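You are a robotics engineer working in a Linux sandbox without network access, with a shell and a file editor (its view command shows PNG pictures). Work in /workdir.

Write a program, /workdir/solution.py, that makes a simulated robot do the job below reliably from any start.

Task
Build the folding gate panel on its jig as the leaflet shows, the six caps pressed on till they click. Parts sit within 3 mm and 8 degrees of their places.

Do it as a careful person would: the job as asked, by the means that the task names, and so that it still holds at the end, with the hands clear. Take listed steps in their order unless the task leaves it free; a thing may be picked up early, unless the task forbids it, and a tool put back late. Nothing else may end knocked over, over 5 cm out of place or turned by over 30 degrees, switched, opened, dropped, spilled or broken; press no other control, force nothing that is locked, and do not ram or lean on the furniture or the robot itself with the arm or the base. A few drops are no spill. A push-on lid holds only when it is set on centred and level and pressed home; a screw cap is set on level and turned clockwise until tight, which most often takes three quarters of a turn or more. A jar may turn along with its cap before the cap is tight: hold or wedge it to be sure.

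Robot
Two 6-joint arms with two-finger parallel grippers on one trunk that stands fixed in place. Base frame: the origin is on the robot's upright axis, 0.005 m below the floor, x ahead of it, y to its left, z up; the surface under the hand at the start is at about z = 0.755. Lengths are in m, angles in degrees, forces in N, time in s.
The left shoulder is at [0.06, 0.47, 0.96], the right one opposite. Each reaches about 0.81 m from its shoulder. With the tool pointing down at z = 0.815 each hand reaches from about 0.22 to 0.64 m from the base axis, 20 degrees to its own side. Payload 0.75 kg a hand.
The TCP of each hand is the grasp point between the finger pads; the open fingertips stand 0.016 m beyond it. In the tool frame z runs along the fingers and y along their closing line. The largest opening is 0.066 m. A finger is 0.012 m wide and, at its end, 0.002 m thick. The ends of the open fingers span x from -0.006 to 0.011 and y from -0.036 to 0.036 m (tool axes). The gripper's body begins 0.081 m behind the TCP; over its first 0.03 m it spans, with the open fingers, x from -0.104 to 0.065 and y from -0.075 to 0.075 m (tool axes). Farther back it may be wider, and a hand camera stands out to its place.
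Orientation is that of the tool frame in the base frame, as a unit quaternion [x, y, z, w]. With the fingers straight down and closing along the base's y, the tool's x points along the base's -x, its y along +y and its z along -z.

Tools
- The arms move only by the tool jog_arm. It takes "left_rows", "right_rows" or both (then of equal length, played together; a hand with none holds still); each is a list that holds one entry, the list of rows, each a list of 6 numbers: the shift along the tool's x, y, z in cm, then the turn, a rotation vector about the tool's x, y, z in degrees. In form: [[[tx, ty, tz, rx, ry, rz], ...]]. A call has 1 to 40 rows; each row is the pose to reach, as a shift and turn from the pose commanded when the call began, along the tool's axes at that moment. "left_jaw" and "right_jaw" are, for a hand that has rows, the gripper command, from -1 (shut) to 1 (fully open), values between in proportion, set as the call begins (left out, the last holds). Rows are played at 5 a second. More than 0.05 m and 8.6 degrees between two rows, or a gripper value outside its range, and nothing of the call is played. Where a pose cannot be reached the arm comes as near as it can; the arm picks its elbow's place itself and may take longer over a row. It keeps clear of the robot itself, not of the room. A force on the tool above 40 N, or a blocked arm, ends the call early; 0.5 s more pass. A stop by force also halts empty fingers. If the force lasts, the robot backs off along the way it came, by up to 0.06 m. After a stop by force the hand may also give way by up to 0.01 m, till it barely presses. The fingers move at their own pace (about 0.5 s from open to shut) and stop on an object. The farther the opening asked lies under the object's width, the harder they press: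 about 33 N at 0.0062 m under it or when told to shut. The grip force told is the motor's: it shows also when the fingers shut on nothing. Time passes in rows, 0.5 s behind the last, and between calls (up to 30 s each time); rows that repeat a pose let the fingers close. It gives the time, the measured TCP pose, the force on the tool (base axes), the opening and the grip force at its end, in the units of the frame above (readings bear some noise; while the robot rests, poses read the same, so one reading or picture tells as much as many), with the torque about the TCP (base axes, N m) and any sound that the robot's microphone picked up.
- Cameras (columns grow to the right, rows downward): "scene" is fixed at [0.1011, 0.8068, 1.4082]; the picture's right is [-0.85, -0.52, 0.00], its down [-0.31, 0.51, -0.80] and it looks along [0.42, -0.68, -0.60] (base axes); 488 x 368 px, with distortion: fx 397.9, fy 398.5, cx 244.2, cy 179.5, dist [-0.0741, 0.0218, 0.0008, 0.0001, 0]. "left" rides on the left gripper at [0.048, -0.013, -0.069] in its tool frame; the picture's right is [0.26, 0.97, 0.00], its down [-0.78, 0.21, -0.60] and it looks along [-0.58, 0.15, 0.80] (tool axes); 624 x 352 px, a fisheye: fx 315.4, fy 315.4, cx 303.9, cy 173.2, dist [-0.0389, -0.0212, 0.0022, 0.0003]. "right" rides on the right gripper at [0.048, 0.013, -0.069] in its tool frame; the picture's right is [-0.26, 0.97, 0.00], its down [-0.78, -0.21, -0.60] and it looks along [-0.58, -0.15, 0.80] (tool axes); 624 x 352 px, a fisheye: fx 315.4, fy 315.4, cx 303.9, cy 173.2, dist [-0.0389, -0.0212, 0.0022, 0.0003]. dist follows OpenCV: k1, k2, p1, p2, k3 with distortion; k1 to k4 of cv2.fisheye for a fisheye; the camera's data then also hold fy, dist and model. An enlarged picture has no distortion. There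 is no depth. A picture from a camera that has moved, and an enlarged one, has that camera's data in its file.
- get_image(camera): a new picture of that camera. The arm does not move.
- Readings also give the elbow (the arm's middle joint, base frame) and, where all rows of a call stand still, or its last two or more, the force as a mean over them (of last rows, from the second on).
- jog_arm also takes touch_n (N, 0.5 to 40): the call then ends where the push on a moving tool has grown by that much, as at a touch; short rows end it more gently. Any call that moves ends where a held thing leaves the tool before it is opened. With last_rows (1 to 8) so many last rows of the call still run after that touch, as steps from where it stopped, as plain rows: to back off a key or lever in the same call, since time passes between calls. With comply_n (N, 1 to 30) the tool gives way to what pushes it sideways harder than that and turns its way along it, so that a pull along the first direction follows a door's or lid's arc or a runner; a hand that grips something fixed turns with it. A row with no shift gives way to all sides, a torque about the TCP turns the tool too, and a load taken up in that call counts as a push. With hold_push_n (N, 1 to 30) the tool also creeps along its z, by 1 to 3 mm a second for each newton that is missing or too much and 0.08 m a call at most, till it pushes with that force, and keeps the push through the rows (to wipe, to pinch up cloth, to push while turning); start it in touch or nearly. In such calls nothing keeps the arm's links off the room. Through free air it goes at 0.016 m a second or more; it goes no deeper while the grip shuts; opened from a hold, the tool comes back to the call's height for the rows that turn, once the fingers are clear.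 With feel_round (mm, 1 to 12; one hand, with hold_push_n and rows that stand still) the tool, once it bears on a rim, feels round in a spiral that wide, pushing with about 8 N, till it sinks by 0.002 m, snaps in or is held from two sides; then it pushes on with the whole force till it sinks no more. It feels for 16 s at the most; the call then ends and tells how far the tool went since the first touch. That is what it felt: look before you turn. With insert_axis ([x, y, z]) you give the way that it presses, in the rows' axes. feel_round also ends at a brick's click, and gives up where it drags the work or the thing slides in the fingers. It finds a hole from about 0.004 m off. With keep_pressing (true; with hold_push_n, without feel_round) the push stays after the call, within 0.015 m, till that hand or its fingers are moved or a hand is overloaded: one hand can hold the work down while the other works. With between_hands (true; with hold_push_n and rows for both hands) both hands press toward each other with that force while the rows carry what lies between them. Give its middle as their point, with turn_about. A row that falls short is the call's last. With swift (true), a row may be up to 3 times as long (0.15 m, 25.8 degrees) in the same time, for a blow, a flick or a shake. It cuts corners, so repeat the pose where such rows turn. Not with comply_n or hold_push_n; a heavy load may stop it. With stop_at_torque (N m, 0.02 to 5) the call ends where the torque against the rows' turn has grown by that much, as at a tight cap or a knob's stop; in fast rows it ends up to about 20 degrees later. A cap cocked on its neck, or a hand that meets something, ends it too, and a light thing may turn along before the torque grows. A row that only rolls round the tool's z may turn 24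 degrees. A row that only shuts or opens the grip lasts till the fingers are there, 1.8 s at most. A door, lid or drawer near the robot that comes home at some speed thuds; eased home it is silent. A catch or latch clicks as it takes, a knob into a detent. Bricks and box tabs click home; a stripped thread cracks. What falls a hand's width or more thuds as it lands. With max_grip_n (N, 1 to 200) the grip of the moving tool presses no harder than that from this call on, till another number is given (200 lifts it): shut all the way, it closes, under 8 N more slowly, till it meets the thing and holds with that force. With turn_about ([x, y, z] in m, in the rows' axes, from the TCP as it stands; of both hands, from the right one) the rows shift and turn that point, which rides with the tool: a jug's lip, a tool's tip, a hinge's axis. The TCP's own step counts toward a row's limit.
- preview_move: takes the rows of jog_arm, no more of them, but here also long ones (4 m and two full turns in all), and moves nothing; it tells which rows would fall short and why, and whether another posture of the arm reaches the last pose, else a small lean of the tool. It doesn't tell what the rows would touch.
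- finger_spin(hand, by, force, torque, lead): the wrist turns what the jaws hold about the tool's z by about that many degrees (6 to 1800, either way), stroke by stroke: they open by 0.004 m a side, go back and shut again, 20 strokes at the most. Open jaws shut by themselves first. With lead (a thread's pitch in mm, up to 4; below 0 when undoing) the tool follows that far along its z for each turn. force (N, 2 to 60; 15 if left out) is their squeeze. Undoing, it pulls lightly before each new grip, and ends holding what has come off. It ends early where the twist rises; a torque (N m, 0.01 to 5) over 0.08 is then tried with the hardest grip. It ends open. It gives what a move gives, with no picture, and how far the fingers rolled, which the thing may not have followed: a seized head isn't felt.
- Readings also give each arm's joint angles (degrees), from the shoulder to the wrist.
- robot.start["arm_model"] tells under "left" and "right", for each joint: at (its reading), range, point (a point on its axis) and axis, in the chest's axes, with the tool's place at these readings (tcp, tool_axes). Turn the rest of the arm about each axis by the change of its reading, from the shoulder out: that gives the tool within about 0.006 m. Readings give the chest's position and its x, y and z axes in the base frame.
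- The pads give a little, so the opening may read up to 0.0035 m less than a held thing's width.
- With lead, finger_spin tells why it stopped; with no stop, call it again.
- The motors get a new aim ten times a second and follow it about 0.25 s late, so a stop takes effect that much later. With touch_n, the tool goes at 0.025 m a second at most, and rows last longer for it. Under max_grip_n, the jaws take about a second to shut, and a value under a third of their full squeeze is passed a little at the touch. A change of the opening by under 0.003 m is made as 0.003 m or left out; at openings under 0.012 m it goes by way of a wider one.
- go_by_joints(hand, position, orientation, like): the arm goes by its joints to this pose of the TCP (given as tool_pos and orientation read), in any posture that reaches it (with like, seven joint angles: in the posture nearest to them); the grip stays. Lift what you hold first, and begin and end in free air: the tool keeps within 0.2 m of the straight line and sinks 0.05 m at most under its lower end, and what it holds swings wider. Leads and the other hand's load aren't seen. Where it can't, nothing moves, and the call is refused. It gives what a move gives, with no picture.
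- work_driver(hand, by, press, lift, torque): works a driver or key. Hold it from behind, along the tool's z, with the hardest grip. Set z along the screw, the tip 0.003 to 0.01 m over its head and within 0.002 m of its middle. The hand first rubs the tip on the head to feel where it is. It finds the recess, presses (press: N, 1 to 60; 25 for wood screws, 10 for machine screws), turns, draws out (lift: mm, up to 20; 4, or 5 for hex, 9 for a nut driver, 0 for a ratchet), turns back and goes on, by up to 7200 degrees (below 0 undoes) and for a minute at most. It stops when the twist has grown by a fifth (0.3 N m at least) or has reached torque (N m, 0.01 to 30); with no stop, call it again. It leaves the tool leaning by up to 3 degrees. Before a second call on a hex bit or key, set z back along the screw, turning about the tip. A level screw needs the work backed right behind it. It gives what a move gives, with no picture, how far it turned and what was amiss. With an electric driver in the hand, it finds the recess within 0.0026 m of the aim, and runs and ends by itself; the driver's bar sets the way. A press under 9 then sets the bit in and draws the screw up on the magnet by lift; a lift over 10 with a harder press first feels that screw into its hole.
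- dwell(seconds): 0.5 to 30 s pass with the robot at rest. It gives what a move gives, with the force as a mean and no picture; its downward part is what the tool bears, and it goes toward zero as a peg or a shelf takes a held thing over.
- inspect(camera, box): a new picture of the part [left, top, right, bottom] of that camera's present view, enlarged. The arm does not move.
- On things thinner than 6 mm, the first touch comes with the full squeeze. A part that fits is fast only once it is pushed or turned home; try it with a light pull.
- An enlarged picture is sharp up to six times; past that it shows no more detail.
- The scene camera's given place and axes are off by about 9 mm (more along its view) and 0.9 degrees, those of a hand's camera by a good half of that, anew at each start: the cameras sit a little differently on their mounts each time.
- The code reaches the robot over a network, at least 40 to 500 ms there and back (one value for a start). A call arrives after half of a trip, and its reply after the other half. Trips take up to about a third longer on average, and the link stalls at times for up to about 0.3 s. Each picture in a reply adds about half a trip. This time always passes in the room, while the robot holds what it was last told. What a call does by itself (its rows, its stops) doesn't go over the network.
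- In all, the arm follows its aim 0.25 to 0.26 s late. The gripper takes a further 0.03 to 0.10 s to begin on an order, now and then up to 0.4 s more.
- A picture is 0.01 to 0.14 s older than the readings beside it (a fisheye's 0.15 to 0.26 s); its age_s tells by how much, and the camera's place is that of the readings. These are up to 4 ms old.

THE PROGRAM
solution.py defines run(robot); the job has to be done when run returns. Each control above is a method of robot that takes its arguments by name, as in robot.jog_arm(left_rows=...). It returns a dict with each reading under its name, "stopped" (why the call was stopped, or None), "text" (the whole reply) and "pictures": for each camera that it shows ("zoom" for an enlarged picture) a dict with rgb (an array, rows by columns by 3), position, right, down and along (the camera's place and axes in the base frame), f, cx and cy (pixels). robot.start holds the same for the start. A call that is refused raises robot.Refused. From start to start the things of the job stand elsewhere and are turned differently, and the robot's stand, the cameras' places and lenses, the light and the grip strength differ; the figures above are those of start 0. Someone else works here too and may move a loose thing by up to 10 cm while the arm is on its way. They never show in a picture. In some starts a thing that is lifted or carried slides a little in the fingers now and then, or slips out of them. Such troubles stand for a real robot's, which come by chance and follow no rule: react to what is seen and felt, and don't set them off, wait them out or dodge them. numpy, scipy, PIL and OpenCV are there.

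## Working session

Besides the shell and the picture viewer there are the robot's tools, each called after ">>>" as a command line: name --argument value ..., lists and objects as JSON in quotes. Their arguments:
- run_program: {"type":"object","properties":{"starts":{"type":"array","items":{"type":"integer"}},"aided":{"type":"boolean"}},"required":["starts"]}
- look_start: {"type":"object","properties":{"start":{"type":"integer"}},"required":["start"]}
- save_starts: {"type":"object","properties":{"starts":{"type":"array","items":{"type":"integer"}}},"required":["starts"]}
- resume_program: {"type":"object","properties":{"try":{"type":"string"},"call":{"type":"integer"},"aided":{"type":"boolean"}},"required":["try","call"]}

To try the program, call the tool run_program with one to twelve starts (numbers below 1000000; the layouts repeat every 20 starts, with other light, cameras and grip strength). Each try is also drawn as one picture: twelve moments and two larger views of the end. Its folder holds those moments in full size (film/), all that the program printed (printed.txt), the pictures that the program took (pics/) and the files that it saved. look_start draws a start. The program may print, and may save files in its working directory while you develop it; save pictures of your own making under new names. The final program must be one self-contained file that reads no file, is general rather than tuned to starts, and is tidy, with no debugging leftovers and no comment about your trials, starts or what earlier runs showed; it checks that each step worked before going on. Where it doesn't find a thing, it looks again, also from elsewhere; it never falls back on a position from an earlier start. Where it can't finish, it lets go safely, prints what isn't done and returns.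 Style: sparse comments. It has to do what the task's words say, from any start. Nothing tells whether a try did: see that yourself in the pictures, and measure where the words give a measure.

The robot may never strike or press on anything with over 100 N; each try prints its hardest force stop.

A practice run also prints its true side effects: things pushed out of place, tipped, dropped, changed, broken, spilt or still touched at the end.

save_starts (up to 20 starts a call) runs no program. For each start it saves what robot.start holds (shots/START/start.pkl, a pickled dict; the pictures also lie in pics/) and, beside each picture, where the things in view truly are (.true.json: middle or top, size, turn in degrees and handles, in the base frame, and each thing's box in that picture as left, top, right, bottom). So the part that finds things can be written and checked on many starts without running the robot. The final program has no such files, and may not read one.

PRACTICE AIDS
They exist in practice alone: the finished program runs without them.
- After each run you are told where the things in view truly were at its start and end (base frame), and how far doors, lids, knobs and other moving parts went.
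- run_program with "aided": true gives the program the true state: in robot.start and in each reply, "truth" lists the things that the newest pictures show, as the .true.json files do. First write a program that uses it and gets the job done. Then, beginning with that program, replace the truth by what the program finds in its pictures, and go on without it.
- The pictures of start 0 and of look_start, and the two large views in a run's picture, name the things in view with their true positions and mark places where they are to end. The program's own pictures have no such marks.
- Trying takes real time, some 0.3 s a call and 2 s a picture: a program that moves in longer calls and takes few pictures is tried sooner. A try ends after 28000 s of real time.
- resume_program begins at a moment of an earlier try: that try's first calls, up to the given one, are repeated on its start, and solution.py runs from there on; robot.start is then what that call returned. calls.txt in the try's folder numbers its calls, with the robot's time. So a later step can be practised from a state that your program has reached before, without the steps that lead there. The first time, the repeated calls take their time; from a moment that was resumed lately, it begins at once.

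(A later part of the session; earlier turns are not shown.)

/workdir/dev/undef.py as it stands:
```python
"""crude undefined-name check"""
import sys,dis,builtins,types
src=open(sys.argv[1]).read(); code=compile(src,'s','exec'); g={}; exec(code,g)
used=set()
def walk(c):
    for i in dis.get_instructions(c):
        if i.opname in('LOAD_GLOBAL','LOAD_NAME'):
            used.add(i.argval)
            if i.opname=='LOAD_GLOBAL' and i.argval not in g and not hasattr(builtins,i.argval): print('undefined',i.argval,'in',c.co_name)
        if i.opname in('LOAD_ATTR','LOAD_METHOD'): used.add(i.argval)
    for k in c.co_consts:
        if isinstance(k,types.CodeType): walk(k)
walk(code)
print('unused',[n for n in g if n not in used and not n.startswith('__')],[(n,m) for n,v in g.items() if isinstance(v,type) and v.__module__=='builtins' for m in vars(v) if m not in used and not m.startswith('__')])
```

```bash
cd /workdir && wc -l src/*.py && cat src/f_task.py
```

```text
   305 src/a_geo.py
   238 src/b_vis.py
   315 src/c_arm.py
   460 src/d_map.py
   257 src/e_plan.py
   532 src/f_task.py
  2107 total


# ---------------------------------------------------------------- the job

# Aims toward the shoulder and across. A part that bears on a pin drifts outward, so they begin on the near side.
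SEARCH = np.array([[0.4, 0], [0.9, 0], [0.4, 1.1], [0.4, -1.1], [-0.7, 0], [1.8, 0], [0.4, 0]])
HANDY, FAR = 660.0, 705.0


class Slot:
    """A place in the panel: a nest for a post, or the pins (post, end) that a part goes on."""

    def __init__(self, kind, height, *pins):
        self.kind, self.height, self.pins = kind, height, pins
        self.mouth = NEST_TOP - DECK if kind == 'post' else PIN_TOP - height
        self.part, self.done, self.failures = None, False, 0

    def fill(self, part, clicked=False):
        self.part, part.slot, self.done = part, self, self.kind != 'cap' or clicked


def leaflet():
    lower, upper = POST_TOP, POST_TOP + LAYER
    return [[Slot('post', 0.0, (post, 0)) for post in (-1, 1, 0)],
            [Slot('spacer', lower, pin) for pin in ((-1, 1), (1, -1))],
            [Slot('riveted slat', lower, (post, -1), (post + 1, 1)) for post in (-1, 0)],
            [Slot('plain slat', upper, (post, 1), (post + 1, -1)) for post in (-1, 0)],
            [Slot('spacer', upper, pin) for pin in ((-1, -1), (1, 1))],
            [Slot('cap', upper + LAYER, pin) for pin in itertools.product((-1, 0, 1), (-1, 1))]]


def key_points(kind):
    return np.array([[0, -HOLE_Y, 0], [0, HOLE_Y, 0]] if is_bar(kind) else [[0.0, 0, 0]])


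def perches(kind, mouth):
    """The ways in which a bar may lie at its seat without being in it."""
    pitches = spin('x', np.array([-mouth, mouth]) / (2 * HOLE_Y))
    return [*raised(pitches, mouth / 2), shift(z=mouth), *on_its_side(kind)]


class Job(Bench):
    def __init__(self, robot):
        super().__init__(robot)
        self.steps, self.drags = leaflet(), []

    def post(self, number):
        return next(slot.part for slot in self.steps[0] if slot.pins[0][0] == number)

    def pin(self, post, end):
        """The foot of the post under a pin."""
        feet = apply(self.post(post).pose, [[0, -PIN_Y, 0], [0, PIN_Y, 0]])
        return max(feet, key=lambda foot: end * foot @ self.jig.pose[:3, 1])

    def guides(self, slot):
        return [self.post(post) for post, end in slot.pins if end]

    def seat(self, slot):
        if slot.kind == 'post':
            return self.jig.pose @ shift(PITCH * slot.pins[0][0], 0, DECK)
        pins = np.array([self.pin(*pin) for pin in slot.pins])
        along = pins[-1] - pins[0]
        return level(*pins.mean(0)[:2], TABLE_Z + DECK + slot.height, np.arctan2(-along[0], along[1]))

    def find(self, arm, part, doubt):
        before = part.pose
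        if not self.follow(arm, part, doubt):
            self.lose(part)
            raise Trouble(f'the {part.kind} is not where it should be')
        if norm(untwist(inv(before) @ part.pose)[3:]) > 20 * DEG:
            raise Trouble(f'the {part.kind} lies another way round')

    def lose(self, part):
        self.bodies.remove(part)
        if part.slot:
            part.slot.part, part.slot.done = None, False
        self.leads.append(part.place[:2])

    def grasp(self, part, arm, grip):
        kind = part.kind
        for opening in (OPEN, AJAR):
            space = Space(self, part, opening)
            (cost,), (stance,), (lift,) = space.options(arm, part.pose, 'take', grip[None])
            if np.isfinite(cost):
                break
        where = inv(part.pose) @ raised(part.pose @ stance @ grip, lift)

        def goal(height):
            return raised(part.pose @ where, height)
        arm.jaw = 50.0
        self.travel(arm, self.above(arm, goal(0.0), 70))
        self.find(arm, part, 4)
        clear = apply(part.pose, part.solids[0].points)[:, 2].max() - apply(goal(0.0), space.hand)[:, 2].min() + 6
        arm.jaw = opening
        arm.glide(goal(clear), 12, poised=True)
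        self.find(arm, part, 2)
        if part.kind != kind:
            raise Trouble('the slat is of the other sort')
        part.failures += 1
        for attempt in range(3):
            if attempt:
                arm.glide(raised(arm.pose(), clear), 6)
            arm.settle(goal(clear), TIPS, 2.5 if opening == OPEN and not attempt else 1.0, 4)
            arm.glide(goal(2.5), 6, poised=True)
            arm.settle(goal(0.0), TIPS, 1.0, 0.8, tries=6)
            if lift > 3 and arm.push < 1.5:
                # A thin part that lies flat is best taken with the fingertips on its support.
                arm.nudge(arm.best_shift(goal(-1.2), TIPS, 1.0)[0], free=False)
            miss = arm.misses(goal(0.0), TIPS)[0]
            DEV.say('TAKE miss', miss, 'push', arm.push, 'lift', lift)  # DEV
            if norm(miss[:2]) < 2.8 and miss[2] < 2 + attempt:
                break
        else:
            raise Trouble(f'the fingers do not get round the {kind}')
        hold = inv(arm.pose()) @ part.pose @ stance
        arm.set_jaw(0.0, rows=2)
        if not (1.5 < arm.opening < 8 if by_the_pin(grip) else 10 < arm.opening < 19):
            self.lose(part)
            raise Trouble(f'the fingers missed the {kind}')
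        if kind == 'post' and 10 < arm.opening < 14.2 and not part.toppled:
            self.let_go(arm)
            self.find(arm, part, 2)
            self.sort_post(arm, *arm.views(WIDE), part)
            raise Trouble('the post lies on its side')
        arm.held, arm.width, part.rides = part, arm.opening, True
        arm.hold = shift(y=-apply(hold @ grip, TIPS[0])[1]) @ hold
        part.moves += 1

    def take(self, part, arm, grip):
        self.grasp(part, arm, grip)
        self.rise(arm, 40.0, 8)
        if not self.follow(arm, part, 2):
            raise Trouble(f'the {part.kind} is not to be made out in the fingers')
        part.failures -= 1

    def above(self, arm, tool, height):
        heights = np.arange(height, 25, -5.0)
        tools = raised(tool, heights)
        return tools[np.minimum(arm.room(tools), 0).argmax()]

    def put(self, arm, seat, mouth=0.0, guides=()):
        """Brings the held part to its seat, where the guides begin to lead it `mouth` mm higher up."""
        part = arm.held
        turns, extra = stances(part.kind)
        tools = seat() @ turns @ inv(arm.hold)
        cost, lifts = Space(self, part).rate(arm, tools, MOST_DROP[family(part.kind)] + 4, spare=2 * DEG)
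        best = np.argmin(cost + extra + 0.1 * np.nan_to_num(abs(arm.joints(tools) - arm.q).max(1)))
        if not np.isfinite(cost[best]):
            raise Trouble(f'the {part.kind} cannot be set down as it is held')
        lowest = lifts[best] + SNAP * (part.kind == 'cap' and mouth > 0)
        aside, depth = np.zeros(2), np.clip(mouth - lowest - 1, 5, 8)

        def goal(height):
            return shift(*aside, height) @ seat() @ turns[best] @ inv(arm.hold), apply(arm.hold, key_points(part.kind))

        def lower(*heights):
            for height in heights + heights[-1:]:
                if arm.push < (5 if part.kind == 'cap' and guides else 2) and arm.misses(*goal(height))[:, 2].min() > 1:
                    arm.nudge(arm.best_shift(*goal(height))[0], free=False)
                    DEV.say('  DOWN %.1f' % height, arm.misses(*goal(height)).ravel(), 'push', arm.push)  # DEV

        def entered():
            self.follow(arm, part, 1)
            DEV.say('SEEN', arm.misses(*goal(mouth)).ravel())  # DEV
            return arm.misses(*goal(mouth))[:, 2].max() < -0.45 * depth

        def slide_in():
            """Slides a post whose one end is in its nest toward that end."""
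            nonlocal aside
            misses = arm.misses(*goal(0.0))
            low, high = np.argsort(misses[:, 2])
            if misses[high, 2] - misses[low, 2] < 2:
                return False
            toward = (low - high) * part.pose[:2, 1]
            aside = toward * np.clip((misses[low, :2] + aside) @ toward + 2.5, 1.0, 4.5)
            tool, ends = goal(0.5)
            arm.nudge(arm.best_shift(tool, np.array([ends[high], ends.mean(0)]))[0], free=False)
            DEV.say('  SLIDE', aside, arm.misses(*goal(0.5)).ravel(), 'push', arm.push)  # DEV
< truncated lines 227-257 >
...     lower(*np.arange(lowest - 0.5, max(mouth - depth - 2, lowest), 6)[::-1])

    def lay(self, arm, pose):
        """Lays the held part down, to be taken again."""
        part = arm.held
        self.put(arm, lambda: pose)
        self.let_go(arm)
        part.pose = pose @ inv(LEANING) if 0.7 < pose[2, 2] < 0.99 else pose
        self.find(arm, part, 2)

    def in_place(self, arm, slot, part, strict=False):
        """Whether a look shows a part at its seat. If not, the part is left where it seemed to be."""
        part.pose = seat = raised(self.seat(slot), SNAP * (part.kind == 'cap' and not slot.done))
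        for body in (part, *self.guides(slot)):
            body.loosen(0.6)
        views = arm.views(WIDE, NARROW)
        seen = self.look(arm, 4, views) and max(part.match, self.coloured(arm, views[1], part)) > 0.55
        off = apply(inv(seat) @ part.pose, key_points(part.kind)) - key_points(part.kind)
        DEV.say('PUT %.2f %.2f/%.0f col %.2f' % (part.match, part.detail, part.edges, self.coloured(arm, views[1], part)), off[:, :2].ravel())  # DEV
        if is_bar(part.kind) and min(part.match, part.detail) < 0.7:
            trials = [Body(part.kind, seat @ pose).loosen(2) for pose in perches(part.kind, slot.mouth)]
            wrong = self.try_out(arm, views, trials, 6, part, lambda body: -0.04 if strict else 0.05)
            if wrong:
                part.pose, part.match = wrong.pose, wrong.match
            if wrong or part.detail < 0.25:
                return False
        return seen and abs(off).max() < 3.5

    def confirm(self, arm, slot, part):
        """Makes sure, if need be from elsewhere, that a part sits where it should."""
        for turn in (None, 0.0, 0.8):
            if turn is not None:
                self.hover(arm, self.seat(slot)[:3, 3], 200, turn)
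            if self.in_place(arm, slot, part, strict=not turn):
                return
        if part.slot or part.match < 0.5:
            self.lose(part)
        raise Trouble(f'the {part.kind} does not lie as it should')

    def let_go(self, arm):
        if arm.held:
            arm.held.pose, arm.held.rides = arm.pose() @ arm.hold, False
        arm.held = None
        arm.set_jaw(OPEN, rows=2)
        self.rise(arm, 45.0, 8)
        arm.set_jaw(50.0)

    def fell_into_place(self, slot, part):
        """Whether a loose spacer or cap sits on the very pin that it is wanted on."""
        before, arm = part.pose, self.nearest_arm(part.place)
        if is_bar(part.kind) or part.toppled or norm((part.place - self.seat(slot)[:3, 3])[:2]) > 8:
            return False
        self.ready(arm)
        self.hover(arm, part.place, 200)
        if self.in_place(arm, slot, part):
            return True
        part.pose = before
        return False

    def check_beneath(self, arm, slot):
        """Makes sure that a spacer is still there before it is covered."""
        for below in itertools.chain(*self.steps):
            if below.kind == 'spacer' and below.pins[0] in slot.pins and below.height + LAYER == slot.height:
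                self.hover(arm, below.part.place, 200, -0.4)
                self.confirm(arm, below, below.part)

    def bring_in_reach(self, kind):
        """Fetches a part from farther off than the arms reach. Tells whether it could try."""
        far = sorted((p for p in self.spare(kind) if self.way_in(p.place)[1] > FAR and not p.toppled),
                     key=lambda p: self.way_in(p.place)[1])
        if far and kind == 'post':
            self.rake(far[0])
            return True
        self.daring = 2 * DEG
        return any(self.draw_nearer(board, part.place) for part in far[-1:] for board in self.all('jig', 'tray')
                   if board.bears(part))

    def carry(self, slot):
        """Brings one part to a slot, or a stage nearer to it. One that lies in the way there comes first."""
        spares, seat = self.spare(slot.kind), self.seat(slot)
        spares = [part for part in spares if norm(part.place - seat[:3, 3]) < 25] or spares
        if self.fell_into_place(slot, spares[0]):
            return slot.fill(spares[0])
        try:
            part, arm, grip, rest = plan(self, spares, seat)
        except NoWay:
            if self.bring_in_reach(slot.kind):
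                return
            for part in spares:
                self.lose(part)
            raise
        if arm.seen_at is None:
            return self.ready(arm)
        if part.toppled and by_the_pin(grip):
            return self.roll_up(part, arm, grip)
        if rest is None:
            self.check_beneath(arm, slot)
        self.take(part, arm, grip)
        if rest is not None:
            return self.lay(arm, rest)
        for _ in range(3):
            self.put(arm, lambda: self.seat(slot), slot.mouth, self.guides(slot))
            # A cap that binds is set on anew. One that slides up between the fingers is left to the fingertips.
            if slot.kind != 'cap' or arm.clicked or arm.press(arm.hold[:3, 3], 31, 4.5) > 3.3 or arm.clicked:
                break
        self.let_go(arm)
        if slot.kind == 'cap' and arm.clicked:
            part.pose = self.seat(slot)
        else:
            self.confirm(arm, slot, part)
        slot.fill(part, arm.clicked)
        DEV.say('DONE', slot.kind, slot.pins)  # DEV

    def roll_up(self, post, arm, grip):
        """Tips a fallen post on to its foot by a pin. It is not lifted, since it would swing round that pin."""
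        self.grasp(post, arm, grip)
        for pose in rolled(arm.pose() @ arm.hold, np.array([20, 45, 65]) * DEG):
            arm.glide(raised(pose @ inv(arm.hold), 2.0), 6)
        self.let_go(arm)
        self.lose(post)

    def way_in(self, place):
        """The direction from a place to the nearest shoulder, and how far off that is."""
        way = (SHOULDER[self.nearest_arm(place).hand] - place) * [1, 1, 0]
        return way / norm(way), norm(way)

    def rake(self, post):
        """Draws a post nearer that lies out of reach, with the hole of a slat slipped over its pin."""
        pin = min(([0, y, PIN_TOP - 10] for y in (-PIN_Y, PIN_Y)), key=lambda p: self.way_in(apply(post.pose, p))[1])
        inward, distance = self.way_in(apply(post.pose, pin))
        pull, slats = shift(*inward * np.clip(distance - HANDY, 50, 150)), self.spare('slat')
        if not slats:
            raise Trouble('no slat is at hand to reach the post with')

        def seat(yaw):
            return level(*apply(post.pose, pin), yaw) @ shift(y=HOLE_Y)
        planner = Planner(self, slats[0])
        yaw = min(np.arctan2(-inward[0], inward[1]) + np.arange(-60, 61, 5) * DEG,
                  key=lambda yaw: (planner.costs(seat(yaw), 'fit') + planner.costs(pull @ seat(yaw), 'lay')).min())
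        slat, arm, grip, rest = plan(self, slats, seat(yaw))
        home = slat.pose
        self.take(slat, arm, grip)
        if rest is None:
            self.put(arm, lambda: seat(yaw), 10.0, [post])
            post.pose = pull @ post.pose
            self.lose(post)
            arm.glide(pull @ arm.pose(), 6)
            self.rise(arm, 40.0, 8)
        self.lay(arm, home if rest is None else rest)

    def drag(self, arm, board, where, moved):
        """Slides a board, and all that lies on it, over the table."""
        opening, width = (GAPING, 29) if board is self.jig else (OPEN, 11)
        arm.jaw = 50.0
        self.travel(arm, self.above(arm, board.pose @ where, 60))
        board.loosen(2 * (board is not self.jig))
        if not self.look(arm, 5) or board.astray:
            raise Trouble(f'the {board.kind} is not where it should be')
        arm.jaw = opening
        for goal in raised(board.pose @ where, np.array([opening - 12, 0.0])):
            arm.glide(raised(goal, 2.0), 8, poised=True)
            arm.settle(goal, TIPS, 1.5)
        arm.set_jaw(0.0, rows=2)
        if abs(arm.opening - width) > 3:
            raise Trouble(f'the fingers got no hold on the {board.kind}')
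        hold = inv(board.pose) @ arm.pose()
        goal = board.pose @ moved @ hold
        arm.glide(goal, 5)
        for _ in range(3):
            DEV.say('  DRAG', arm.misses(goal, TIPS)[0], arm.opening)  # DEV
            if norm(arm.misses(goal, TIPS)) > 4:
                arm.nudge(arm.best_shift(goal, TIPS)[0], free=False)
        arm.glide(arm.pose())
        pose = arm.pose() @ inv(hold)
        moved = level(*pose[:2, 3], TABLE_Z, yaw_of(pose)) @ inv(board.pose)
        for body in [body for body in self.bodies if board.bears(body)]:
            body.pose = moved @ body.pose

    def draw_nearer(self, board, place):
        """Draws a board a little nearer if a place on it is far off. Tells whether it did."""
        if self.way_in(place)[1] < FAR or sum(drag[1] == board.kind for drag in self.drags) > 2:
            return False
        arm = self.nearest_arm(place)
        self.ready(arm)
        handle, moved, where = plan_drag(self, arm, board, moves_nearer(self, arm, board, place))
        self.drag(arm, board, where, moved)
        self.drags.append((arm, board.kind, handle, untwist(inv(moved))))
        self.let_go(arm)
        self.inspect(place[:2])
        return True

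    def put_boards_back(self):
        while self.drags:
            arm, kind, handle, back = self.drags[-1]
            moves = [(handle, twist(share * back), 60 * (1 - share)) for share in (1.0, 0.8, 0.6)]
            try:
                _, moved, where = plan_drag(self, arm, *self.all(kind), moves)
            except NoWay:
                self.drags.pop()
                raise
            self.drag(arm, *self.all(kind), where, moved)
            self.drags.pop()
            self.let_go(arm)

    def press_home(self, slot):
        """Presses on a cap with the shut fingertips till it clicks."""
        cap = slot.part
        arm, where, point = plan_press(self, cap)

        def goal(height):
            return raised(cap.pose @ where, height), point[None]
        arm.jaw = 50.0
        self.travel(arm, self.above(arm, goal(0.0)[0], 30))
        if not self.in_place(arm, slot, cap):
            return self.confirm(arm, slot, cap)
        arm.jaw = 0.0
        arm.glide(goal(6.0)[0], 6, poised=True)
        arm.settle(*goal(4.0), 1.3, 2.0)
        arm.clicked = False
        for height in (0.0, -2.5):
            if arm.push < 1.5:
                arm.nudge(arm.best_shift(*goal(height))[0], free=False)
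                DEV.say('  DOWN %.1f' % height, arm.misses(*goal(0.0)).ravel(), 'push', arm.push)  # DEV
        arm.press(point, 37.5 if slot.failures < 2 else 48, 7)
        if arm.clicked:
            slot.done, cap.pose = True, level(*cap.place[:2], self.seat(slot)[2, 3])
        self.rise(arm, 45.0, 12)
        arm.jaw = 50.0
        if not slot.done:
            raise Trouble('the cap did not click')

    def lay_down(self, arm):
        """Gets rid of a part after a mishap: at a free place, or else on what lies under it."""
        part = arm.held
        part.failures += 1
        space = Space(self, part)
        try:
            self.rise(arm)
            tools = stances(part.kind)[0] @ inv(arm.hold)
            attitudes = headings(part.kind) @ LEANING if part.kind == 'spacer' else on_its_side(part.kind)
            poses = [pose @ attitude for pose in rests(self, part) for attitude in (np.eye(4), *attitudes)]
            rest = min(poses, default=part.pose, key=lambda pose: space.rate(arm, pose @ tools, 4)[0].min()
                       + norm(pose[:3, 3] - part.place) / 200 + RELAY * (pose[2, 2] < 0.99))
            self.lay(arm, rest)
        finally:
            if arm.holding:
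                points = apply(arm.pose(), np.r_[space.hand, apply(arm.hold, part.solids[0].points)])
                arm.glide(raised(arm.pose(), 1 + (space.relief.under(points) - points[:, 2]).max()), 8)
                self.let_go(arm)
                self.lose(part)

    def empty_hands(self):
        for arm in self.arms:
            part = arm.held
            if arm.holding:
                self.lay_down(arm)
            elif arm.jaw < 50:
                if part:
                    part.pose = arm.pose() @ arm.hold
                    self.lose(part)
                self.let_go(arm)

    def next_slot(self, step):
        """Caps go on the loose spacers first, and far places come while there is room to lay parts down on the way."""
        tray = next(self.all(tray)[0] for tray in TRAYS if step[0].kind in STOCK[tray])
        shoulder = SHOULDER[self.nearest_arm(tray.place).hand]
        loose = [slot.pins for slot in self.steps[-2]]
        return max([slot for slot in step if not slot.done],
                   key=lambda slot: (-(slot.failures // 3), bool(slot.part), slot.pins in loose,
                                     norm(self.seat(slot)[:3, 3] - shoulder)))

    def work_on(self, step):
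        self.empty_hands()
        if not any(slot.part and not slot.done for slot in step):
            self.survey(step[0].kind)
        DEV.checkpoint(self)  # DEV
        slot = self.next_slot(step)
        try:
            if slot.failures % 3 == 2 and self.draw_nearer(self.jig, self.seat(slot)[:3, 3]):
                slot.failures += 1
            elif slot.part:
                self.press_home(slot)
            else:
                self.carry(slot)
        except Trouble:
            slot.failures += 1
            raise

    def build(self):
        """Always works on the first step of the leaflet that is not done."""
        tries, last = [10 + 5 * len(step) for step in self.steps], None
        while to_do := [k for k, step in enumerate(self.steps) if not all(slot.done for slot in step)]:
            step = self.steps[to_do[0]]
            if not tries[to_do[0]]:
                raise Trouble(f'a {step[0].kind} could not be fitted')
            tries[to_do[0]] -= 1
            try:
                self.work_on(step)
            except Trouble as trouble:
                if str(trouble) != last:
                    print(f'Trying again: {trouble}.')
                last = str(trouble)
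                DEV.say('TROUBLE', trouble)  # DEV
                self.mishaps += [arm.pose() for arm in self.arms if arm not in self.parked]

    def withdraw(self):
        parking = [lambda arm=arm: self.park(arm) for arm in self.arms]
        for step in [self.empty_hands, self.put_boards_back] * 4 + [self.empty_hands] + parking:
            try:
                step()
            except Trouble as trouble:
                print(f'While withdrawing: {trouble}.')


def run(robot):
    job = Job(robot)
    try:
        job.build()
    except Trouble as trouble:
        print(f'Giving up: {trouble}.')
    job.withdraw()
    left = [slot.kind for slot in itertools.chain(*job.steps) if not slot.done]
    print('Not fitted: ' + ', '.join(f'{left.count(kind)} x {kind}' for kind in PARTS if kind in left)
          if left else 'The panel is built and all six caps have clicked.')
```

```bash
cd /workdir && cat src/e_plan.py
```

```text
# ---------------------------------------------------------------- planning

AJAR, OPEN, GAPING = 22.0, 28.0, 44.0
RELAY = 3.0
TILTS = np.array([-45, -35, -20, -10, 0, 10, 20, 27, 35, 40, 45]) * DEG
# The fingers' lowest corner over the foot of a part: as liked, and at most.
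DEPTH = {'post': (3.0, 7.0), 'slat': (-4.0, 0.8), 'spacer': (-3.0, 0.8), 'cap': (3.0, 6.0)}
MOST_DROP = {'post': 2.0, 'slat': 5.0, 'spacer': 7.0, 'cap': 1.5}
# A part that is let go leaning like this falls on to its foot.
LEANING = shift(z=3.0) @ spin('y', 20 * DEG)
ROLLS = {'post': (4, 9, 14, 20), 'slat': (3, 7)}


def wireframe(solid, count):
    return np.linspace(*solid.points[solid.edges[:, :2].T], count).reshape(-1, 3)


def hand_cloud(*openings):
    """Points on the hand. On its lower faces they are so close that no pin fits between them."""
    clouds = [wireframe(Solid(points, UNSEEN), 7) for points in PALM]
    sheets = [(np.reshape(PALM[2], (2, 4, 3)), 8, (11, 5))]
    for side, edge in itertools.product((-1, 1), (0, 1)):
        shut, wide = [np.reshape(finger_piece(FINGER, side, opening), (-1, 2, 2, 3)) for opening in openings]
        sheets.append(((shut[:, edge, 0], wide[:, edge, 1]), 5, (7, 6, 4)))
        clouds.append([shut[0, :, 0].mean(0), wide[0, :, 1].mean(0)])
    for borders, columns, rows in sheets:
        lines = np.linspace(*borders, columns)
        clouds += [np.linspace(lines[:, k], lines[:, k + 1], count).reshape(-1, 3) for k, count in enumerate(rows)]
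    return np.unique(np.concatenate(clouds).round(1), axis=0)


HANDS = {AJAR: hand_cloud(17, AJAR), OPEN: hand_cloud(17, OPEN), GAPING: hand_cloud(34, GAPING)}


def grips(kind):
    """Tool poses in the axes of a part, and their costs. Steep ones are for a part that lies on its side."""
    tools = tool_pose(0, 0, 0, 90 * DEG, TILTS)
    height = DEPTH[family(kind)][0] - apply(tools, [[FINGER[0, 1], 0, 16], [FINGER[0, 2], 0, 16]])[..., 2].min(-1)
    ahead = (3.1 - 5.5 * np.sin(2 * TILTS)) * np.cos(TILTS) + 16 * np.sin(TILTS)
    found = [(shift(0, offset - ahead, height) @ tools, (offset / 30) ** 2)
             for offset in (range(-60, 61, 12) if is_bar(kind) else [0])]
    pinch = shift(-3.1, 0, -13.3)
    if kind == 'cap':
        found += [(tool_pose(0, 0, z, 90 * DEG, TILTS + side * DEG) @ pinch, cost)
                  for side, z, cost in ((-90, 7, 0), (90, 7, 0), (-90, 10, 0.75), (90, 10, 0.75), (180, 7, 1))]
        found.append((shift(z=7.0) @ spin('x', np.array([-90, 90]) * DEG) @ pinch, 4))
    if kind == 'post':
        found += [(inv(side) @ poses, 4) for side in (on_its_side(kind)[0], on_its_side(kind)[0] @ spin('z', np.pi))
                  for poses, _ in found[2::3]]
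        found += [(tool_pose(0, y, 23.5, 0, TILTS + side * DEG) @ pinch, 6)
                  for side in (-90, 0, 90) for y in (-PIN_Y, PIN_Y)]
    return np.concatenate([poses for poses, _ in found]), np.array([cost for poses, cost in found for _ in poses])


def by_the_pin(grip):
    return abs(grip[..., 1, 1]) > 0.5


def rolled(pose, angle=65 * DEG):
    """A post that lies on its side, rolled back toward its foot."""
    side = np.sign(pose[2, 0])
    return pose @ shift(-7.9 * side) @ spin('y', side * angle) @ shift(7.9 * side)


def stances(kind):
    """The ways in which a part can be turned and still be the same, with their costs; a bar may also roll a little."""
    if is_bar(kind):
        rolls = np.multiply(ROLLS[family(kind)], DEG)
        yaw, roll = [g.ravel() for g in np.meshgrid([0, np.pi], np.r_[0, rolls, -rolls])]
        return spin('z', yaw) @ spin('y', roll), 6 * abs(roll) / rolls[-1]
    return spin('z', np.arange(0, 360, 10) * DEG), np.zeros(36)


class Space:
    """The room for the hand around a part."""

    def __init__(self, bench, part, opening=OPEN):
        self.bench, self.part, self.opening, self.hand = bench, part, opening, HANDS[opening]
        self.relief = Relief([b for b in bench.bodies if b is not part], 2 if opening == OPEN else 0)

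    def rate(self, arm, tools, most_lift, sight=0.5, spare=0.0):
        """The cost of working at these tool poses, and how far each must be raised to clear what lies there."""
        cost, lift = np.full(tools.shape[:-2], np.inf), np.zeros(tools.shape[:-2])
        near = (tools[..., 2, 2] < -0.6) & (abs(tools[..., 2, 1]) < 0.4)
        q = arm.joints(tools[near])
        room = np.minimum(joint_room(arm.hand, q), arm.room(raised(tools[near], 45.0)) + 3 * DEG)
        room += self.bench.daring + spare
        near[near], q, room = room > 0, q[room > 0] / DEG, room[room > 0]
        if near.any():
            points = apply(tools[near], self.hand)
            margin = np.clip(0.7 + 0.1 * (10 - self.hand[:, 2]), 0.7, 7 if self.opening == OPEN else 1)
            lift[near] = np.maximum(0, (self.relief.under(points) + margin - points[..., 2]).max(-1))
            aslant = abs(np.arcsin(tools[near][:, 2, 0]) - 30 * DEG) / (25 * DEG)
            cost[near] = (np.exp(-room / (3 * DEG)) + (np.maximum(0, -q[:, 2] - 25) / 20) ** 2
                          + np.maximum(0, -q[:, 2] - 51) + (np.maximum(0, 30 - q[:, 4]) / 12) ** 2
                          + 0.3 * intrusion(self.bench, points) + 0.1 * lift[near]
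                          + sight * aslant ** 1.5 + 3 * abs(tools[near][:, 2, 1]))
            for failed in self.bench.mishaps:
                cost[near] += 3 * np.exp(-norm((tools[near] - failed)[:, :2] / [0.3, 0.3, 0.3, 25], axis=(1, 2)) ** 2)
        cost[lift > most_lift] = np.inf
        return cost, lift

    def options(self, arm, pose, purpose, chosen):
        """For each grip, the cost, the stance and the lift of the best way to take, lay or fit the part at a pose."""
        kind = family(self.part.kind)
        turns, extra = stances(kind)
        most = np.ptp(DEPTH[kind]) if purpose == 'take' else MOST_DROP[kind]
        lying = abs(pose[2, 2]) < 0.7
        cost, lift = self.rate(arm, pose @ turns @ chosen[:, None], 0.5 if lying else most,
                               2.0 if purpose == 'fit' else 0.5)
        swings = (extra > 0) | (lying and purpose == 'lay')
        cost += np.where(by_the_pin(chosen)[:, None], np.where(swings, np.inf, 6.0 * (purpose == 'fit')), extra)
        best = np.arange(len(chosen)), cost.argmin(1)
        return cost[best], turns[best[1]], lift[best]


def rests(bench, part):
    """Poses on the jig and the trays where a part can lie level for a while, to be taken anew."""
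    others = [b for b in bench.bodies if b is not part]
    exact, wide = Relief(others), Relief(others, 14 if is_bar(part.kind) else 18)
    half = part.solids[0].points[:, 1].max()
    line = np.linspace(-half, half, 57) if is_bar(part.kind) else np.zeros(1)
    places = [(x, y, yaw * DEG) for x in np.linspace(-1, 1, 9) for y in np.linspace(-1, 1, 7)
              for yaw in np.arange(0, 180, 22.5 if is_bar(part.kind) else 180)]
    poses = []
    for board, (x, y, yaw) in itertools.product(bench.all('jig', 'tray'), places):
        pose = board.pose @ level(*(board.solids[0].points.max(0)[:2] - 25) * [x, y], 0, yaw)
        points = apply(pose, np.outer(line, [0, 1, 0]))
        top = wide.under(points).max()
        borne = line[exact.under(points) > top - 0.5]
        flat = top < TABLE_Z + DECK + 1
        if len(borne) and (flat or family(part.kind) == 'slat' and top < TABLE_Z + DECK + 23) and (
                not is_bar(part.kind) or borne.min() < -40 and borne.max() > 40):
            poses.append(raised(pose, top - TABLE_Z))
    return poses


class Planner:
    """Weighs the ways to bring a part to a goal, at once or by laying it down and taking it anew."""

    def __init__(self, bench, part):
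        self.bench, self.part, (self.grips, self.dislike) = bench, part, grips(part.kind)
        self.space = Space(bench, part)
        self.take = self.costs(part.pose, 'take')
        if not np.isfinite(self.take.min()):
            self.take = self.costs(part.pose, 'take', Space(bench, part, AJAR))
        self.take += part.failures + RELAY * (3 * part.toppled + 2 * (not bench.jig.bears(part)))

    def costs(self, pose, purpose, space=None):
        """By arm and grip."""
        return self.dislike / 2 + [(space or self.space).options(arm, pose, purpose, self.grips)[0]
                                   for arm in self.bench.arms]

    def best(self, last, stops):
        """The costs of the first carry, and its stop if any, given the costs of the last putting down."""
        total, rest = self.take + last, None
        for pose in stops:
            first = self.take + self.costs(pose, 'lay') + (1 + self.part.moves) * RELAY
            if first.min() + last.min() < total.min():
                both = first + (self.costs(pose, 'take') + last).min()
                if both.min() < total.min():
                    total, rest = both, pose
        return total, rest

    def stand_up(self):
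        """The same for setting a part upright that lies on its side."""
        spots = rests(self.bench, self.part)
        spots = np.array(spots[::len(spots) // (60 if is_bar(self.part.kind) else 10) + 1] or [np.eye(4)])[:, None]
        as_it_lies = spots[:, 0] @ shift(z=self.part.solids[0].middle[2]) @ shift(*-self.part.middle) @ self.part.pose
        upright = ([rolled(self.part.pose)] if self.part.kind == 'post' else
                   (spots @ headings(self.part.kind) @ LEANING).reshape(-1, 4, 4))
        last = np.array([self.costs(pose, 'lay') for pose in upright])
        total, rest = self.best(last.min(0), (spots @ on_its_side(self.part.kind)).reshape(-1, 4, 4))
        if not np.isfinite(total.min()):
            return min([(self.take + self.costs(pose, 'lay'), pose) for pose in as_it_lies], key=lambda t: t[0].min())
        return total, upright[last.reshape(len(last), -1)[:, total.argmin()].argmin()] if rest is None else rest


def plan(bench, parts, goal):
    """The next carry toward a goal: (part, arm, grip, where to lay it down on the way or None)."""
    planners = [Planner(bench, part) for part in parts]
    last = {planner: planner.costs(goal, 'fit') for planner in planners}
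    planner = min(planners, key=lambda p: (p.take + last[p]).min())
    total, rest = planner.take + last[planner], None
    handiest = min(planners, key=lambda p: p.take.min() + p.part.moves)
    if total.min() > handiest.take.min() + last[handiest].min() + RELAY:
        relay = (handiest.stand_up() if handiest.part.toppled else
                 handiest.best(last[handiest], rests(bench, handiest.part)))
        if relay[0].min() < total.min():
            planner, (total, rest) = handiest, relay
    if not np.isfinite(total.min()):
        raise NoWay(f'no arm can bring a {planner.part.kind} to its place')
    arm, grip = np.unravel_index(total.argmin(), total.shape)
    DEV.say('PLAN', planner.part.kind, bench.arms[arm].hand, 'tilt %.0f off %.0f%s cost' % (np.arctan2(planner.grips[grip][2, 0], -planner.grips[grip][2, 2]) / DEG, apply(planner.grips[grip], TIPS[0])[1], 'pin' * bool(by_the_pin(planner.grips[grip]))), total.min(), '' if rest is None else 'rest %s' % untwist(inv(bench.jig.pose) @ rest)[[0, 1, 2, 5]])  # DEV
    return planner.part, bench.arms[arm], planner.grips[grip], rest


def plan_press(bench, cap):
    """The arm, the tool's pose in the cap's axes and the point of the fingertips with which to press on a cap."""
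    tilt, heading = [g.ravel() for g in np.meshgrid(np.r_[TILTS[TILTS > 0], 50 * DEG], np.arange(0, 360, 10) * DEG)]
    point = np.array([FINGER[0, 1], 0, FINGER[0, 0]])
    poses = tool_pose(0, 0, CAP_TOP, heading, tilt) @ shift(*-point)
    space, costs = Space(bench, cap), []
    for arm in bench.arms:
        q = np.nan_to_num(arm.joints(cap.pose @ poses))
        costs.append(space.rate(arm, cap.pose @ poses, 0.0, 0.0)[0] + abs(tilt - 20 * DEG) + abs(q[:, 3])
                     + 0.5 * abs(q - arm.q).max(1))
    if not np.isfinite(np.min(costs)):
        raise Trouble('no arm can press on the cap')
    arm, best = np.unravel_index(np.argmin(costs), np.shape(costs))
    DEV.say('PLAN press', bench.arms[arm].hand, 'tilt %.0f cost %.1f' % (tilt[best] / DEG, np.min(costs)))  # DEV
    return bench.arms[arm], poses[best], point


def handles(bench, board):
    """Where a board can be held: the jig by its nests, a tray by its bare pegs."""
    if board is bench.jig:
        return [np.array([x, y, DECK]) for x in (-PITCH, 0, PITCH) for y in (-104, 104)]
    pegs = [np.r_[solid.middle[:2], TRAY] for solid in board.solids[1:]]
    return [peg for peg in pegs if not bench.taken('spacer', board.pose @ shift(*peg))]


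def moves_nearer(bench, arm, board, place):
    """The small moves of a board that bring a place on it nearer: (handle, motion in the board's axes, cost)."""
    shoulder, place = apply(inv(board.pose), [SHOULDER[arm.hand], place])
    pulls = turned([(length, 0) for length in range(20, 90, 8)])
    for handle, pull, swing in itertools.product(handles(bench, board), pulls, (1, 0.5, 0)):
        # Left to itself, a board trails behind its handle and turns as it does so.
        turn = np.cross(handle, pull)[2] / (handle @ handle + 100 ** 2)
        moved = level(*handle + pull, swing * turn) @ shift(*-handle)
        before, after = norm(([place, apply(moved, place)] - shoulder)[:, :2], axis=1)
        if norm(moved[:3, 3]) < 38 and abs(yaw_of(moved)) < 20 * DEG and after < before - 15:
            yield handle, moved, max(after - 690, 0) / 2 + norm(pull) / 50 + 60 * (1 - swing) * abs(turn)


def plan_drag(bench, arm, board, moves):
    """The best of some moves of a board that keep it off the others: (handle, motion, tool pose in its axes)."""
    space = Space(bench, None, GAPING if board is bench.jig else AJAR)
    others = Relief([other for other in bench.all('jig', 'tray') if other is not board], 4)
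    rim = wireframe(board.solids[0], 25)
    turns = headings('post') if board is bench.jig else stances('cap')[0]
    holds = (turns[:, None] @ raised(grips('cap')[0][:len(TILTS)], -1.0)).reshape(-1, 4, 4)
    least, best = np.inf, None
    for handle, moved, extra in sorted(moves, key=lambda move: move[2]):
        if extra < least and others.under(apply(board.pose @ moved, rim)).max() == TABLE_Z:
            tools = shift(*handle) @ holds
            first, last = board.pose @ tools, board.pose @ moved @ tools
            cost = (extra + space.rate(arm, first, 0)[0] + space.rate(arm, last, 40)[0]
                    + 3 * np.nan_to_num(abs(arm.joints(first) - arm.joints(last)).max(1)))
            if cost.min() < least:
                least, best = cost.min(), (handle, moved, tools[cost.argmin()])
    if not best:
        raise NoWay(f'the {board.kind} cannot be moved')
    DEV.say('PLAN shift', board.kind, least, untwist(best[1])[[0, 1, 5]], 'by', best[0])  # DEV
    return best
```

```bash
cd /workdir && python dev/build.py dev && python dev/undef.py solution.py; sed -n 168,205p src/f_task.py
```

```text
unused [] []
            """Slides a post whose one end is in its nest toward that end."""
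            nonlocal aside
            misses = arm.misses(*goal(0.0))
            low, high = np.argsort(misses[:, 2])
            if misses[high, 2] - misses[low, 2] < 2:
                return False
            toward = (low - high) * part.pose[:2, 1]
            aside = toward * np.clip((misses[low, :2] + aside) @ toward + 2.5, 1.0, 4.5)
            tool, ends = goal(0.5)
            arm.nudge(arm.best_shift(tool, np.array([ends[high], ends.mean(0)]))[0], free=False)
            DEV.say('  SLIDE', aside, arm.misses(*goal(0.5)).ravel(), 'push', arm.push)  # DEV
            return True
        approach = goal(0.0)[0]
        ahead = approach[:2, 0] / norm(approach[:2, 0])
        if guides and not is_bar(part.kind) and approach[2, 0] > 0.2:
            approach = shift(*-22 * ahead) @ approach
        self.travel(arm, self.above(arm, approach, 60))
        for guide in guides:
            guide.loosen(3 if not guide.slot else 0.2 if is_bar(part.kind) else 0.6)
        self.follow(arm, part, 1.5)
        if self.jig.astray:
            raise Trouble('the jig is not where it should be')
        DEV.say('  guides', *[untwist(inv(self.jig.pose) @ g.pose)[:2] for g in guides])  # DEV
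        arm.clicked = False
        aims = (SEARCH + [0.4 * (not is_bar(part.kind)), 0]) @ spin('z', np.pi + arm.q[0])[:2, :2].T
        for aside in aims - 0.9 * ahead * (part.kind == 'post'):
            top = max(mouth, lifts[best])
            arm.glide(goal(top + 7)[0], 12, poised=True)
            self.follow(arm, part, 1)
            arm.settle(*goal(top + 3), 0.7 if guides else 0.9 if mouth else 2.5)
            DEV.say('SETTLED', arm.misses(*goal(top + 3)).ravel(), 'play %.2f' % (arm.play[0, 1] / DEG))  # DEV
            if not mouth:
                break
            if not is_bar(part.kind):
                lower(mouth + 0.5)
            lower(mouth - 1.8, mouth - depth)
            if arm.clicked or entered() or not guides and any(slide_in() and entered() for _ in range(3)):
                break
```

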